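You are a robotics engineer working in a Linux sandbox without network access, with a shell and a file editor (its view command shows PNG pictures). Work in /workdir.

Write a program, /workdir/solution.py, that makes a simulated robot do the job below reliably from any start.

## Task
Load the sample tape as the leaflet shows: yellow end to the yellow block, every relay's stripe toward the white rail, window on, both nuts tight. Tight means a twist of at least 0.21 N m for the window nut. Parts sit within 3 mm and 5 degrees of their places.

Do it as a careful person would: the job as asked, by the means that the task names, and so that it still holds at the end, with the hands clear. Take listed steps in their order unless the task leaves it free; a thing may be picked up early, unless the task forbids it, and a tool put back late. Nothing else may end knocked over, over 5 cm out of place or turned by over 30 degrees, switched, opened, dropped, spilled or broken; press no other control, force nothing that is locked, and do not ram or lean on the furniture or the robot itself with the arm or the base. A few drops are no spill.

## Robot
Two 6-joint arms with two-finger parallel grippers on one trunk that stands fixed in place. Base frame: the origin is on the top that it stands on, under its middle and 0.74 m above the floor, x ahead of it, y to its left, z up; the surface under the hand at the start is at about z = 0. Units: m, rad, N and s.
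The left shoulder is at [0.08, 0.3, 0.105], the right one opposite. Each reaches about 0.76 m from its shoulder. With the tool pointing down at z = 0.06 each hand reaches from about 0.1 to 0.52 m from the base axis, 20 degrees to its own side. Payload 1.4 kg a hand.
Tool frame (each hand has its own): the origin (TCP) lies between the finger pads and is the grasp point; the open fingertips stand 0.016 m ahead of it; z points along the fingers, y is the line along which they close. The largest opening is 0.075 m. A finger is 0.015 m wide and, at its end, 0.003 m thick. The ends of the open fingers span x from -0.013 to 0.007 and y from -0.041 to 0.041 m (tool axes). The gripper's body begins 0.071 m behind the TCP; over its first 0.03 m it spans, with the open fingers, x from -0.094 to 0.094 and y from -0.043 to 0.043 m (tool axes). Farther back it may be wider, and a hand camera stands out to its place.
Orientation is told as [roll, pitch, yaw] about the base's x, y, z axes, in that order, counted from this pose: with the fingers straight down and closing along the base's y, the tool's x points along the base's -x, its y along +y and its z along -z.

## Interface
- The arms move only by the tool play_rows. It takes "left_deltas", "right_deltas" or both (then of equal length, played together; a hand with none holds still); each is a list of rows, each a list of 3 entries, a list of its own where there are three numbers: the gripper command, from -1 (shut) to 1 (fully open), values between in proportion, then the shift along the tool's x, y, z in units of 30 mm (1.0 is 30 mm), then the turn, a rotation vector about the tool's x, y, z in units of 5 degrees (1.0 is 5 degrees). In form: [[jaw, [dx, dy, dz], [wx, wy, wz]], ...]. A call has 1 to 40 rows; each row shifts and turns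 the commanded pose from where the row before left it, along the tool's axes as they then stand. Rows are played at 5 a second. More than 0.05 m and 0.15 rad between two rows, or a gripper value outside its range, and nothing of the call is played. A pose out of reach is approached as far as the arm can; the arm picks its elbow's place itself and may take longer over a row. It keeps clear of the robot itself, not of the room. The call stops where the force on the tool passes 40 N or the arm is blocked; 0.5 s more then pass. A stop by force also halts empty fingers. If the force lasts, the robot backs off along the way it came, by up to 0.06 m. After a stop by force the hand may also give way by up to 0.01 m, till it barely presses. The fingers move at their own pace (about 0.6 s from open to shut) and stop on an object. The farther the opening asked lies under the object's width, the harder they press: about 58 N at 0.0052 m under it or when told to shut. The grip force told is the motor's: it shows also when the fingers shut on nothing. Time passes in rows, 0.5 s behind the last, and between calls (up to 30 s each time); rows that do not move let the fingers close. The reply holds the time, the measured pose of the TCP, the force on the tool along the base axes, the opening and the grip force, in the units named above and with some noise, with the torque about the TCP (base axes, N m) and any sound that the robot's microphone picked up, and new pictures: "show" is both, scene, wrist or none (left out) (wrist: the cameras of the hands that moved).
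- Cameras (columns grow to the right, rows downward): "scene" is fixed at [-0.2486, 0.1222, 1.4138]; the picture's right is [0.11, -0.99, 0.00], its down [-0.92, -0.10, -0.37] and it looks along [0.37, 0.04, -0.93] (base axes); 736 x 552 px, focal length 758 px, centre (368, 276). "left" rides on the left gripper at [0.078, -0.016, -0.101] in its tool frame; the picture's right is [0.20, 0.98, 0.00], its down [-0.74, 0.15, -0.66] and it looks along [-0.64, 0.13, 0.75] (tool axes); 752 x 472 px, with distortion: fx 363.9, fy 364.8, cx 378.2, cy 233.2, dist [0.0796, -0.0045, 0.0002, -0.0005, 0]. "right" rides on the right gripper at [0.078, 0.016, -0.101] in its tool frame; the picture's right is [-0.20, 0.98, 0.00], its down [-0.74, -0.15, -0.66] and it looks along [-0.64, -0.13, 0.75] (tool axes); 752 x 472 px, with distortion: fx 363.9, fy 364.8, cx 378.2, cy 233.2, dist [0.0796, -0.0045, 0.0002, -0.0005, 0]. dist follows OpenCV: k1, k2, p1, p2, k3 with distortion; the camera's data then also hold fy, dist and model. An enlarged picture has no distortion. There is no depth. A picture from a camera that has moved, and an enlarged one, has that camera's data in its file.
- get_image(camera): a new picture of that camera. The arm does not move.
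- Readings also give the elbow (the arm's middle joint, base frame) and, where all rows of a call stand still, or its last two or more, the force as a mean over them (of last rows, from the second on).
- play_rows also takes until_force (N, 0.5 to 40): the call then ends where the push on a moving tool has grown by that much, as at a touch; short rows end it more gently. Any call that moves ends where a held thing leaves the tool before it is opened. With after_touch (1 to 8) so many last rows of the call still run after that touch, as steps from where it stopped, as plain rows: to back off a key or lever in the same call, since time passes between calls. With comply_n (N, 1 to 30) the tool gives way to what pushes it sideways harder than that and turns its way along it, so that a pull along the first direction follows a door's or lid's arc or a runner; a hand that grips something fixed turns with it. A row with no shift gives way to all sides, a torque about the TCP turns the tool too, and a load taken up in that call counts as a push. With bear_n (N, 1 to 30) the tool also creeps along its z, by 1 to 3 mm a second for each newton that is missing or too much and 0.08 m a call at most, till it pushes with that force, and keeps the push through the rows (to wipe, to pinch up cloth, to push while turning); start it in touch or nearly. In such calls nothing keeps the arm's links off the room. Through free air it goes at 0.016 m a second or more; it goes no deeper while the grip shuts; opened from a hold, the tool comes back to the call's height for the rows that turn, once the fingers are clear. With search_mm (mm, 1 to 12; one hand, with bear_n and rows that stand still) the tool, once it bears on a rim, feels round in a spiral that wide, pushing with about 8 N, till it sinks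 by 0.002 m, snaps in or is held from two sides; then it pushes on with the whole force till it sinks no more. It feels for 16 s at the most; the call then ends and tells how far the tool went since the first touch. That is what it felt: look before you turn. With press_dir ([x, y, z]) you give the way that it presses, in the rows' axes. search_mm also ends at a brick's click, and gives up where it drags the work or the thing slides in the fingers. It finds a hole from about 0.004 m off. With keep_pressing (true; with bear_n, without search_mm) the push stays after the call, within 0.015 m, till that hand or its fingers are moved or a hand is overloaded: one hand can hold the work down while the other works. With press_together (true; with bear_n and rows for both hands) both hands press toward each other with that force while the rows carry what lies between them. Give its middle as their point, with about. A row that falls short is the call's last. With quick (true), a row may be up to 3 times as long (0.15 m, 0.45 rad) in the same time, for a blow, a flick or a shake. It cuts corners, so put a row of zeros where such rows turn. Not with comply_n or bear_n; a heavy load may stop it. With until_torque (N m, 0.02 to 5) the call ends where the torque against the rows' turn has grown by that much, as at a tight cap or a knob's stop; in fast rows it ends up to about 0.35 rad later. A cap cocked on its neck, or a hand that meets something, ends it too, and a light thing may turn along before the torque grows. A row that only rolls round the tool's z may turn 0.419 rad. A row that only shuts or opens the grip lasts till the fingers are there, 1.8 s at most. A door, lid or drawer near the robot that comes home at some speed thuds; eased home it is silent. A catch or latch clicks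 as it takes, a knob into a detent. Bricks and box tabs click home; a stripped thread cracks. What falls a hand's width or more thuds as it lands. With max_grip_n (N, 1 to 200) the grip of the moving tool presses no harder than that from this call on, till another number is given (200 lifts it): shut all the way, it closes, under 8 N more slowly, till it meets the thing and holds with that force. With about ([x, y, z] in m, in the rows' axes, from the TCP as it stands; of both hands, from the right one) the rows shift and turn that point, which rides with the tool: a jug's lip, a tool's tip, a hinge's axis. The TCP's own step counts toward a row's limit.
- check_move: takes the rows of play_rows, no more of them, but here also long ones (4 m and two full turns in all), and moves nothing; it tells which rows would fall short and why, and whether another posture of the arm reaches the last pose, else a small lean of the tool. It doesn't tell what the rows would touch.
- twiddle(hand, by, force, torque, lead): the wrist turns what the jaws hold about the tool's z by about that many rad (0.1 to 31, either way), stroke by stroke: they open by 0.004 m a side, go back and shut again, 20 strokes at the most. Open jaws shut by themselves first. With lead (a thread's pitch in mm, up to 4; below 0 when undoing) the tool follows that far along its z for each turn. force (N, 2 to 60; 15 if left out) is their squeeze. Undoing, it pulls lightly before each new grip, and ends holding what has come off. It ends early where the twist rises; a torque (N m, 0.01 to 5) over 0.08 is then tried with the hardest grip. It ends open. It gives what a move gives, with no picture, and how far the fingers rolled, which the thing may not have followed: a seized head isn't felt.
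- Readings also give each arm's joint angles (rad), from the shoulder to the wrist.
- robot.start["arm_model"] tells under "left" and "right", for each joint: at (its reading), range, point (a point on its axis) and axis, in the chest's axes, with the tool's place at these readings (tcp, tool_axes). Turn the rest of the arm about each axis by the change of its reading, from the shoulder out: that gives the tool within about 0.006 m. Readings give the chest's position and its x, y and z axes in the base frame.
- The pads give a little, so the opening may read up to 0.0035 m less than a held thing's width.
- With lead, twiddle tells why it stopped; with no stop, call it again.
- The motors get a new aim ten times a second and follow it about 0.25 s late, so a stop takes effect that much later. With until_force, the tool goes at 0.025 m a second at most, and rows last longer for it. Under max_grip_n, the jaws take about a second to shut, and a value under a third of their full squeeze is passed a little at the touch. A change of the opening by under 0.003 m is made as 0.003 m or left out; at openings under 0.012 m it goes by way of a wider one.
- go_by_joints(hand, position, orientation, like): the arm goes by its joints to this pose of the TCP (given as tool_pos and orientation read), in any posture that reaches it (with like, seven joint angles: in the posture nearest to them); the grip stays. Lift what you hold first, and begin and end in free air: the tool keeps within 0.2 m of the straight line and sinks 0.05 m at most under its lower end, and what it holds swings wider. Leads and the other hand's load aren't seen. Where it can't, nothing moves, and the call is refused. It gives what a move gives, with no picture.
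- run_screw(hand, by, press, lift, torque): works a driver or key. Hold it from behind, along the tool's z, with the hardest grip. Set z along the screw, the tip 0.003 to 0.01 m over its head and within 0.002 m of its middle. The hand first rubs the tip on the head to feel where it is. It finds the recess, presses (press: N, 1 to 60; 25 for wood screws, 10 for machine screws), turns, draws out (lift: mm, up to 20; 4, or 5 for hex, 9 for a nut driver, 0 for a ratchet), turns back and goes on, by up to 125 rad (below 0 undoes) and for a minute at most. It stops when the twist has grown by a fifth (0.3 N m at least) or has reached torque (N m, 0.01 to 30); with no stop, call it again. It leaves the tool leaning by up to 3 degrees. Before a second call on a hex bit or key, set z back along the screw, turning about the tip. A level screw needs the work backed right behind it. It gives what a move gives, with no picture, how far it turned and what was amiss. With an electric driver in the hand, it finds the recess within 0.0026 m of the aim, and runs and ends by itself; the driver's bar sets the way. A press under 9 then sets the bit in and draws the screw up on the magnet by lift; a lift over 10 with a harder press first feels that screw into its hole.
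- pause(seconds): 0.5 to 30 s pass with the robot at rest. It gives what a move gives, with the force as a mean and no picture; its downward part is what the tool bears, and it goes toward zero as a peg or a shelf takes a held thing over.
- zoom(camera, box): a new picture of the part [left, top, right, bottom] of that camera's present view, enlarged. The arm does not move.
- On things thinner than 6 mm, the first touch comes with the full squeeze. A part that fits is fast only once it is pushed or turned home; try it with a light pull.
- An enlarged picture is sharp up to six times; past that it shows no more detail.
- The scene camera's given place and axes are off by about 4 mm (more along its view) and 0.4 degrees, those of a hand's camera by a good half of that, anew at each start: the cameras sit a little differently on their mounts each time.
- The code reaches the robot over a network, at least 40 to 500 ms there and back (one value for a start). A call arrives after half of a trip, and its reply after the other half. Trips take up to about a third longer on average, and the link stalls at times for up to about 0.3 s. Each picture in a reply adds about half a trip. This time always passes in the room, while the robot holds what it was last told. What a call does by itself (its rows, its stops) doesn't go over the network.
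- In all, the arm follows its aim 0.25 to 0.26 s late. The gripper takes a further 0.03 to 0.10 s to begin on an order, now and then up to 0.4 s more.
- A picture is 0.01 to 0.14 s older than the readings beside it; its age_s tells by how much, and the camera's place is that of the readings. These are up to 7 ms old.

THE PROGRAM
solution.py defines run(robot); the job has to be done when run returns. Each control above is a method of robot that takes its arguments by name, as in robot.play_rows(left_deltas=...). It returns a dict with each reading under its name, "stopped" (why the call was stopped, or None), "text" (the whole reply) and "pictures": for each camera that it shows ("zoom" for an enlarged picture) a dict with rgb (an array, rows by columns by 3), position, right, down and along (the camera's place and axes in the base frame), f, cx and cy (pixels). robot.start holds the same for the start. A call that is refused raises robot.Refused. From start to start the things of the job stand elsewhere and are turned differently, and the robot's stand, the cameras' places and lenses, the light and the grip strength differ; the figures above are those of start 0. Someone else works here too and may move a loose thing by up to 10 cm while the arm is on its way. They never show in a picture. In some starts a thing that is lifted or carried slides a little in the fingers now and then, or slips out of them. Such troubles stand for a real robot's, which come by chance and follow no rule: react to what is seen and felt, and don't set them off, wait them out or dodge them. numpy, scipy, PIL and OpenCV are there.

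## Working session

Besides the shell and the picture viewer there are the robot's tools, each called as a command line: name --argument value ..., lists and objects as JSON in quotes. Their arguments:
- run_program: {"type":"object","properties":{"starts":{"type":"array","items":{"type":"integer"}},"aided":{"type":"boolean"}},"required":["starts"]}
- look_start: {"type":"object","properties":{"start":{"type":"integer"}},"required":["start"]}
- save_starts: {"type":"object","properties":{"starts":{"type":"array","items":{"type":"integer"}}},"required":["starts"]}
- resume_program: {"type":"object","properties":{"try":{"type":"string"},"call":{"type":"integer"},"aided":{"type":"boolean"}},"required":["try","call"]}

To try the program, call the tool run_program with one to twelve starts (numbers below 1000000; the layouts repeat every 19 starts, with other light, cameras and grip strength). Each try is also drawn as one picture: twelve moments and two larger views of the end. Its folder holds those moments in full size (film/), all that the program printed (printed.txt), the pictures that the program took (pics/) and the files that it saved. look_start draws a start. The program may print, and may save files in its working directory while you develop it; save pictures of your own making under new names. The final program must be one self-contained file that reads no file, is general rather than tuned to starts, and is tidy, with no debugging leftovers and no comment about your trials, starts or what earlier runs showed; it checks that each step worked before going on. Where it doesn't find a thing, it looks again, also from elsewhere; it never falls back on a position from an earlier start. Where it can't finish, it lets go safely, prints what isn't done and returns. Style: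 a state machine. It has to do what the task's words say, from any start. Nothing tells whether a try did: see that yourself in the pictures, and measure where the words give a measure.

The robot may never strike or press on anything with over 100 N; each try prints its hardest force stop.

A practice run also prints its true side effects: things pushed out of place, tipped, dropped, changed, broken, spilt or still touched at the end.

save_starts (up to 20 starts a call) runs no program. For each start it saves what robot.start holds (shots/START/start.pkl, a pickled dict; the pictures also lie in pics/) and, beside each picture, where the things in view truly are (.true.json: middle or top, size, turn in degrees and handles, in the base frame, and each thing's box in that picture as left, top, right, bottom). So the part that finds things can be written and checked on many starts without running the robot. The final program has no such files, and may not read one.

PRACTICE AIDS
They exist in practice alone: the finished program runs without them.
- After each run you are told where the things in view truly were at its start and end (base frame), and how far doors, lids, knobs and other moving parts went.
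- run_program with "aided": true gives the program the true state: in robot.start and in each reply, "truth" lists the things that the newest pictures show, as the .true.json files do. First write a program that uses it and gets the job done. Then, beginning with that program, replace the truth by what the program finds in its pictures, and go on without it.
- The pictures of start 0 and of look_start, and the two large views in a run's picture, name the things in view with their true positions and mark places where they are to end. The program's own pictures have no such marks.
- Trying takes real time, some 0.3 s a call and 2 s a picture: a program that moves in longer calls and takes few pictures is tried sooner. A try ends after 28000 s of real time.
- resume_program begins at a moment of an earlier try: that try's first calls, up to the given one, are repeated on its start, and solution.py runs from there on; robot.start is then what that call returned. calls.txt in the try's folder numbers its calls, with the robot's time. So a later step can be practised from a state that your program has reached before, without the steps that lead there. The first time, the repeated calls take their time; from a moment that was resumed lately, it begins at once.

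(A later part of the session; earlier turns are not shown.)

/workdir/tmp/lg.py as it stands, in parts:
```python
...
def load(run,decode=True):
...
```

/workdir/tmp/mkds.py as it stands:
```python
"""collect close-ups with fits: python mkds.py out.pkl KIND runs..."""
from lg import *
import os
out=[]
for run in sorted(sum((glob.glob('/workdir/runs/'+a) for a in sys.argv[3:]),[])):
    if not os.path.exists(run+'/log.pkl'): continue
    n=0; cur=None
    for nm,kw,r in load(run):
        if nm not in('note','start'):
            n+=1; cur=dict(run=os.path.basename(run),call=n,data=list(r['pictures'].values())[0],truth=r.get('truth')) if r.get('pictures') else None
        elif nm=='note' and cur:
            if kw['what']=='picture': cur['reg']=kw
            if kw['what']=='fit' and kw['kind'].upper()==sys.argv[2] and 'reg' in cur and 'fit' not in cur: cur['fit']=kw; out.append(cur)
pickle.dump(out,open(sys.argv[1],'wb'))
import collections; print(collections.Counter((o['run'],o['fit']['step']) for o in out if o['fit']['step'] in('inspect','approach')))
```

```bash
cd /workdir/tmp; python show.py 19_36 405 447 | cut -c1-150; python show.py -p 19_36 412-452 3 .6
```

```text
405 630s step off[-0.8 0.3 -2.2|0.0 0.0 -0.3] push=0.20
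406 630s step off[-0.4 1.2 -0.2|0.0 0.0 -0.2] push=1.40
407 630s  RELAY (250 89 52 y-97 t2) score=0.66 held off[2.7 1.1 -5.3|0.1 0.9 0.9]
407 630s  FILLED_JIG (260 173 0 y-97 t1) score=0.61 site off[0.1 0.1 0.6|0.0 -0.0 -0.1]
407 630s  STRIP (260 173 16 y-97 t1) score=0.84 pockets off[-0.0 -0.1 16.1|0.0 0.0 0.1]
407 630s miss off[0.8 -0.4 24.6|-0.8 -0.7 0.2]
407 630s step off[0.2 0.6 -3.6|0.0 0.0 -0.2] push=1.40
408 631s step off[0.1 0.1 -2.1|0.0 0.0 0.0] push=-0.60
409 632s step off[-0.0 -0.3 -1.9|0.0 0.0 0.1] push=0.10
410 633s step off[-0.2 -1.2 -1.3|0.0 0.0 0.1] push=0.70
411 634s step off[-0.4 -0.9 -0.9|0.0 0.0 0.1] push=1.80
411 634s step off[-0.5 -0.9 -7.4|0.0 0.0 0.1] push=1.80
412 635s step off[-0.1 -0.6 -7.2|0.0 0.0 0.1] push=3.10
413 635s step off[-0.1 -0.4 -7.2|0.0 0.0 0.1] push=4.80
413 635s rub radius=0.00
414 639s step off[0.5 -0.6 -6.9|0.0 0.0 0.2] push=1.70
415 640s step off[0.2 -0.4 -7.0|0.0 0.0 -0.1] push=4.50
415 640s rub radius=0.01
416 643s step off[-0.5 0.4 -6.9|0.0 0.0 -0.6] push=2.70
417 644s step off[-0.3 0.2 -6.7|0.0 0.0 -0.2] push=3.30
418 645s step off[-0.1 0.1 -6.8|0.0 0.0 0.0] push=3.40
419 646s step off[0.6 -0.5 -6.7|0.0 0.0 -0.0] push=2.80
420 646s step off[-0.6 0.4 -6.8|0.0 0.0 0.1] push=2.80
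421 647s step off[0.9 -0.5 -6.9|0.0 0.0 -0.0] push=4.60
421 647s rub radius=0.01
423 650s  RELAY (249 92 49 y-98 t1) score=0.70 held off[3.1 1.1 -6.0|0.4 1.2 0.9]
423 650s  FILLED_JIG (260 172 -0 y-97 t1) score=0.56 site off[0.4 0.1 -0.0|-0.0 0.0 -0.0]
423 650s  STRIP (260 173 16 y-97 t1) score=0.68 pockets off[-0.0 -0.0 16.0|-0.0 0.0 0.1]
423 650s miss off[-2.1 -1.2 22.6|0.1 1.7 -0.5]
425 653s step off[-0.1 -0.3 -13.2|0.0 0.0 0.0] push=1.00
426 654s step off[-0.1 -0.5 -7.7|0.0 0.0 0.0] push=-0.30
427 655s step off[1.1 -0.9 -5.0|0.0 0.0 -0.0] push=1.20
428 656s step off[-0.5 -0.2 -1.5|0.0 0.0 0.0] push=2.00
429 656s step off[0.4 0.7 0.9|0.0 0.0 0.0] push=0.00
430 656s  RELAY (250 89 50 y-97 t1) score=0.65 held off[3.2 1.3 -6.1|0.5 1.2 0.8]
430 656s  FILLED_JIG (261 172 -0 y-97 t1) score=0.49 site off[0.7 0.7 0.1|-0.0 0.0 -0.1]
430 656s  STRIP (261 172 16 y-97 t1) score=0.57 pockets off[-0.1 0.0 16.0|-0.0 0.0 -0.0]
430 656s miss off[0.3 -0.8 23.6|-0.0 0.4 0.1]
430 656s step off[0.8 0.3 -2.6|0.0 0.0 -0.1] push=0.00
431 657s step off[-0.2 0.4 -2.1|0.0 0.0 -0.2] push=4.80
431 657s step off[-0.3 0.3 -8.6|0.0 0.0 -0.2] push=4.80
431 657s rub radius=0.00
432 661s step off[-0.7 0.1 -8.4|0.0 0.0 -0.5] push=1.50
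433 662s step off[-0.6 -0.1 -7.9|0.0 0.0 -0.4] push=5.40
433 662s rub radius=0.01
434 665s step off[-1.3 0.1 -8.3|0.0 0.0 0.1] push=2.80
435 666s step off[-1.0 -0.1 -8.3|0.0 0.0 0.0] push=4.80
435 666s rub radius=0.01
437 669s  RELAY (251 90 50 y-97 t1) score=0.75 held off[3.5 1.3 -6.6|0.6 1.4 0.7]
437 669s  FILLED_JIG (261 172 -1 y-97 t1) score=0.62 site off[1.0 1.3 -1.0|-0.0 -0.0 -0.1]
437 669s  STRIP (261 172 15 y-97 t1) score=0.75 pockets off[0.1 -0.1 16.1|0.0 0.0 0.0]
437 669s miss off[-1.8 -0.4 24.1|0.1 1.6 0.2]
439 672s step off[0.0 -1.4 -13.5|0.0 0.0 -0.3] push=1.30
440 672s step off[-0.7 0.9 -4.6|0.0 0.0 -0.1] push=1.10
441 673s step off[0.5 -0.0 -3.7|0.0 0.0 -0.1] push=0.60
442 674s step off[0.0 -0.0 -3.3|0.0 0.0 0.0] push=0.50
443 675s step off[-0.3 0.1 -2.4|0.0 0.0 0.0] push=0.50
444 676s step off[-0.1 -0.3 0.3|0.0 0.0 0.0] push=0.40
445 676s  RELAY (251 89 50 y-97 t1) score=0.66 held off[3.3 1.4 -6.4|0.6 1.3 0.7]
445 676s  FILLED_JIG (262 172 -1 y-97 t1) score=0.63 site off[1.0 2.2 -0.7|0.1 0.0 -0.2]
445 676s  STRIP (262 171 15 y-97 t1) score=0.77 pockets off[0.2 -0.2 16.1|0.0 0.0 0.1]
445 676s miss off[-0.6 -0.5 23.9|-0.3 0.6 -0.0]
445 676s step off[0.3 -0.5 -2.9|0.0 0.0 0.0] push=0.40
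446 677s step off[0.1 -0.3 -2.8|0.0 0.0 0.0] push=4.60
446 677s step off[0.1 -0.4 -9.3|0.0 0.0 0.0] push=4.60
446 677s rub radius=0.00
447 680s step off[0.2 -0.1 -9.4|0.0 0.0 -0.0] push=1.60
```

View /workdir/tmp/a.png

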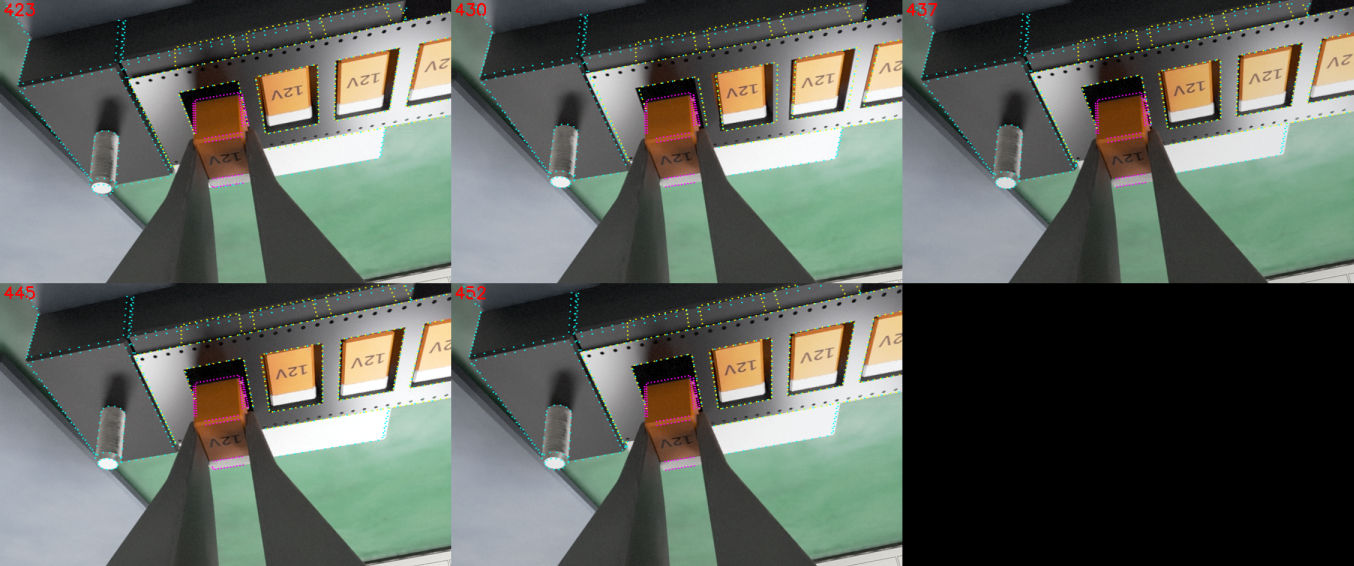

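```bash
cd /workdir/tmp; python mkds.py relays19.pkl RELAY '019*' >/dev/null; cat > r7.py <<'EOF'
from rds import *
D=pickle.load(open('relays19.pkl','rb'))
row=''
for o in D:
    f=o['fit']
    if f['step']=='approach': print(row); row='%s %d a%.2f:'%(o['run'][-2:],o['call'],f['score'])
    if f['step']=='held': row+=' %+.1f,%+.1f,%+.1f(%.2f)'%(*(f['off'][:3]*1000),f['score'])
print(row)
EOF
python r7.py | cut -c1-150; python - <<'EOF'
from lg import *
for run in sorted(glob.glob('/workdir/runs/019*')):
    out=[]; name=None
    for n,kw,r in load(run):
        if n=='note':
            if kw['what']=='state' and kw['name']=='insert': out.append(' ')
            if kw['what']=='rub': out[-1]+='r'
            if kw['what']=='miss' : out[-1]+='%.0f,'%(kw['off'][2]*1000)
    print(run[-2:],''.join(out))
EOF
```

```text
19 125 a0.70: +0.5,-0.3,-3.0(0.75) +0.6,-0.3,-3.2(0.72) +0.1,-0.3,-2.4(0.74) -0.0,-0.3,-2.3(0.75) +0.0,-0.2,-2.3(0.75) +0.4,-0.4,-2.9(0.74)
19 174 a0.78: -0.7,+0.1,+1.8(0.83) -0.0,-0.1,+0.8(0.87) +1.0,-0.4,-0.7(0.90) +0.7,-0.3,-0.2(0.90)
19 207 a0.76: -0.4,+0.1,+0.5(0.86) -1.3,+0.2,+2.0(0.78) -1.2,+0.1,+1.8(0.83) -1.0,+0.0,+1.4(0.78)
19 239 a0.76: +0.5,-1.0,-1.7(0.67) +0.6,-0.8,-1.8(0.76) -0.6,-0.5,+0.0(0.69) +0.3,-0.8,-1.3(0.70)
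19 277 a0.00:
19 289 a0.70: -1.6,+0.4,-0.2(0.78) -1.0,+0.4,-1.0(0.81) -0.6,+0.3,-1.5(0.76) -0.7,+0.2,-1.4(0.75)
19 323 a0.73: -1.0,-0.1,+1.0(0.78) -0.5,-0.3,+0.3(0.80) -0.1,-0.4,-0.4(0.75) -0.3,-0.4,-0.2(0.76)
19 358 a0.85: -0.3,+0.1,+0.6(0.88)
19 376 a0.78: -0.3,-0.2,+1.2(0.80) -0.3,-0.3,+1.1(0.85) +0.7,-0.6,-0.2(0.89) +0.4,-0.4,+0.2(0.89)
19 410 a0.80: +0.3,-0.1,-1.1(0.82)
19 429 a0.78: -0.3,-0.2,+0.2(0.81) +0.0,-0.3,-0.3(0.87) +0.5,-0.5,-0.9(0.90) +0.3,-0.4,-0.6(0.89)
20 136 a0.81: -1.1,-0.1,+0.2(0.89) -1.1,-0.1,+0.3(0.89) -0.6,-0.2,-0.4(0.93) -0.7,-0.2,-0.3(0.91)
20 169 a0.76: +0.5,+0.0,-0.9(0.73) +0.6,-0.0,-1.0(0.80) +0.5,+0.0,-1.0(0.84) +0.5,-0.0,-0.9(0.79)
20 204 a0.84: +0.3,-0.2,-0.0(0.86) +0.8,-0.0,-0.8(0.85) +0.4,-0.2,-0.1(0.90) +0.3,-0.2,-0.1(0.83)
20 236 a0.86: -1.3,-0.2,-0.2(0.87) -1.3,-0.2,-0.3(0.89) -1.0,-0.1,-0.7(0.90) -1.1,-0.2,-0.7(0.87)
20 270 a0.86: -1.6,+0.0,-2.0(0.78) -1.4,-0.0,-2.3(0.85) -1.4,+0.0,-2.3(0.85) -1.4,-0.1,-2.3(0.80)
20 305 a0.83: -1.3,-0.1,-0.2(0.87) -1.2,-0.1,-0.4(0.89) -1.1,-0.0,-0.5(0.80) -1.1,-0.1,-0.5(0.77)
20 346 a0.86: -1.9,-0.5,+1.1(0.88) -1.6,-0.4,+0.6(0.88) -1.3,-0.3,+0.2(0.88) -1.5,-0.3,+0.4(0.86)
20 380 a0.85: -0.5,+0.4,-2.0(0.85) -0.3,+0.5,-2.3(0.82) -1.0,+0.1,-1.0(0.87) -1.2,-0.1,-0.6(0.87) -1.4,-0.2,-0.3(0.88) -1.3,-0.2,-0.4(0.85)
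22 122 a0.89: -0.3,-0.1,-0.0(0.81) -0.2,-0.1,-0.2(0.87) -0.1,-0.1,-0.4(0.89) -0.2,-0.1,-0.3(0.86)
22 157 a0.86: -1.1,+0.1,-0.5(0.91) -0.9,-0.0,-0.9(0.87) -0.8,-0.1,-1.0(0.85) -0.4,-0.1,-1.6(0.85)
22 194 a0.85: -2.2,+0.3,-0.2(0.91) -2.4,+0.3,+0.1(0.93) -2.3,+0.3,-0.1(0.93) -2.3,+0.3,-0.2(0.92)
22 228 a0.85: -0.7,-0.1,-0.9(0.87) -1.2,-0.2,-0.3(0.88) -1.0,-0.2,-0.4(0.88) -1.1,-0.2,-0.4(0.88)
22 260 a0.86: -2.8,-0.4,-0.4(0.90) -2.4,-0.4,-1.0(0.87) -2.1,-0.3,-1.5(0.88) -1.9,-0.3,-1.7(0.84)
22 296 a0.83: -2.4,-0.4,+1.6(0.86) -1.9,-0.4,+0.8(0.87) -1.6,-0.3,+0.5(0.84) -1.6,-0.3,+0.4(0.81)
22 334 a0.75: -1.7,+1.1,+0.7(0.78)
22 350 a0.84: -1.1,-0.0,-1.5(0.90) -1.1,-0.1,-1.4(0.88) -1.0,-0.1,-1.5(0.86) -0.9,-0.1,-1.7(0.85)
22 386 a0.78: +0.4,+0.2,-1.2(0.74) +0.3,+0.1,-1.1(0.75) +0.1,+0.0,-0.6(0.77) +0.3,+0.1,-1.1(0.79)
26 124 a0.83: +0.7,-0.1,-0.3(0.87) +2.2,-0.2,-2.8(0.78) +1.3,-0.2,-1.4(0.86) +2.3,-0.7,-3.0(0.77)
26 155 a0.84: -0.4,-0.3,+1.8(0.92) -0.2,-0.2,+1.8(0.90) +0.1,-0.3,+1.3(0.93) -0.0,-0.3,+1.4(0.92)
26 187 a0.85: -1.3,+0.0,+1.2(0.90) -1.6,+0.1,+1.6(0.90) -1.7,+0.2,+1.7(0.92) -1.6,+0.3,+1.7(0.87)
26 224 a0.79: +2.3,+0.1,-1.0(0.77) +2.4,+0.1,-1.1(0.85) +2.6,+0.0,-1.6(0.83) +2.3,+0.1,-1.0(0.73)
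26 258 a0.80: -0.4,+0.1,-1.3(0.81)
26 277 a0.81: +0.4,-0.1,-0.4(0.86) +0.5,-0.1,-0.7(0.82) +0.7,-0.2,-1.0(0.82) +0.7,-0.2,-1.0(0.74)
26 311 a0.83: +0.2,-0.1,+1.4(0.91) +0.3,-0.1,+1.3(0.87) +0.5,-0.1,+1.0(0.81) +0.4,-0.1,+1.1(0.76)
26 344 a0.77: -1.4,-0.2,+0.5(0.89)
26 363 a0.83: +0.6,+0.1,-1.0(0.92) +0.6,+0.1,-0.9(0.93) +0.8,+0.1,-1.2(0.93) +0.7,+0.1,-1.2(0.92)
26 399 a0.82: -1.0,-0.2,+0.3(0.83) -0.9,-0.2,+0.0(0.87) -0.5,-0.2,-0.2(0.84) -0.6,-0.3,-0.0(0.81)
29 121 a0.72: -1.5,+0.0,+3.1(0.80) -1.4,-0.0,+3.0(0.80) -1.1,+0.0,+2.5(0.76) -1.1,-0.1,+2.6(0.71)
29 157 a0.82: -0.5,+0.1,-0.2(0.84) -0.4,+0.1,-0.2(0.78) -0.1,+0.1,-0.7(0.77) -0.2,+0.1,-0.5(0.71)
29 190 a0.67: -1.0,+0.1,+2.2(0.79)
29 210 a0.80: -0.7,+0.0,+0.6(0.85)
29 228 a0.79: -1.4,-0.5,+0.2(0.81) -1.1,-0.5,-0.3(0.86) -0.9,-0.4,-0.6(0.87) -0.8,-0.4,-0.8(0.85)
29 262 a0.75:
29 282 a0.73: -1.0,-0.1,+0.5(0.79) -0.9,-0.1,+0.5(0.79) -0.9,-0.1,+0.5(0.82) -0.7,-0.1,+0.2(0.85)
29 316 a0.80: -1.4,-0.2,+0.7(0.81) -1.2,-0.2,+0.5(0.86) -1.3,-0.3,+0.7(0.84) -1.1,-0.2,+0.4(0.87)
29 349 a0.79: -0.6,-0.0,+0.8(0.79) -0.4,-0.1,+0.3(0.78) +0.2,-0.1,-0.6(0.81) +0.2,-0.1,-0.5(0.82)
29 381 a0.81: +0.6,+0.1,+0.6(0.86) +0.8,+0.1,+0.2(0.80) +1.2,+0.1,-0.4(0.81) +0.9,+0.1,+0.1(0.74)
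29 413 a0.79: +1.2,-0.1,-0.5(0.74) +1.3,-0.1,-0.5(0.76) +1.0,-0.2,+0.1(0.81) +0.6,-0.2,+0.7(0.77)
36 126 a0.90: +1.2,-0.2,-2.4(0.78) +1.2,-0.3,-2.4(0.81) +1.4,-0.5,-2.7(0.77) +0.7,-0.2,-1.6(0.73)
36 162 a0.81: +0.9,+0.0,+0.5(0.89) +1.1,-0.1,+0.2(0.86) +1.4,-0.1,-0.3(0.81) +1.2,-0.1,+0.0(0.82)
36 197 a0.81: -1.2,-0.3,-1.5(0.79) -1.6,-0.4,-1.1(0.85) -0.9,-0.2,-2.0(0.88) -1.1,-0.3,-1.8(0.81)
36 236 a0.82: -0.1,-0.2,-0.1(0.82) -0.0,-0.2,-0.2(0.90) -0.2,-0.1,+0.1(0.83) -0.1,-0.1,-0.2(0.80)
36 269 a0.81: -1.5,+0.2,-0.2(0.81)
36 287 a0.82: -0.7,-0.1,+0.3(0.86) -0.7,-0.1,+0.3(0.86) -0.6,-0.1,+0.2(0.78) -0.6,-0.1,+0.2(0.81)
36 320 a0.83: +0.0,+0.3,-1.4(0.83) +0.5,+0.4,-2.1(0.80) +0.4,+0.3,-1.6(0.85) -0.3,+0.0,-0.7(0.83)
36 356 a0.82: -2.4,-0.4,+0.1(0.86) -2.2,-0.3,-0.3(0.83) -1.9,-0.3,-0.7(0.83) -1.7,-0.2,-1.0(0.79)
36 393 a0.78: +2.1,+0.9,-4.5(0.76) +2.2,+0.9,-4.7(0.69) +2.7,+1.1,-5.3(0.66) +3.1,+1.1,-6.0(0.70) +3.2,+1.3,-6.1(0.65) +3.5,+1.3,-6.6(0.75) +3.3,+1.4,
36 478 a0.85: -0.8,+0.1,+0.6(0.84) -0.5,+0.0,+0.2(0.89) -0.3,-0.0,-0.1(0.93) -0.2,-0.1,-0.3(0.90)
19  25,15,0, 24,rrr20,24,r16,14, 26,15,11, 24,15,13, 21,rrr17,12, 25,15,12, 25,14,11, 26,15,12, 26,15,12, 27,17,0, 22,12,8, 21,11,7,
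20  23,15,1, 27,13,12, 25,15,11, 22,13,11, 24,15,11, 24,14,13, 24,16,11, 25,14,12, 24,rrr20,22,15,12, 26,16,-0, 20,12,8, 20,11,11,
22  25,16,1, 26,14,12, 23,15,11, 25,15,12, 24,13,11, 23,15,11, 26,16,10, 25,16,12, 24,15,12, 27,16,1, 21,r11,8, 21,12,8,
26  25,16,0, 23,17,13, 26,15,13, 24,15,11, 26,14,11, 25,14,12, 24,14,11, 24,14,11, 25,15,12, 26,16,1, 22,12,8, 19,14,9,
29  25,14,0, 24,14,12, 25,15,13, 26,15,12, 25,r14,12, 25,15,13, 26,14,12, 26,15,12, 24,14,12, 27,rr12,1,
36  26,r12,1, 25,rrr15,12, 24,13,10, 24,rr13,13, 24,14,12, 25,15,12, 24,15,10, 25,15,13, 25,rrr23,24,rrr24,24,rrr24,24,rrr24, 24,15,13, 26,r16,1, 21,11,8, 22,11,9,
```

```bash
cd /workdir; ls; wc -l src/*.py
```

```text
build.sh
old
pics
runs
shots
solution.py
src
start0
tmp
   290 src/arm.py
    45 src/dev.py
    29 src/devlog.py
    31 src/exp1.py
    35 src/exp2.py
    29 src/exp3.py
    40 src/exp4.py
    36 src/exp5.py
    72 src/exp6.py
    42 src/exp_arm.py
    52 src/hand.py
   100 src/hunt.py
   465 src/job.py
   152 src/kin.py
   158 src/parts.py
   106 src/plan.py
   121 src/rec.py
   289 src/vis.py
     6 src/x1.py
     0 src/x2.py
    46 src/x3.py
  2144 total
```

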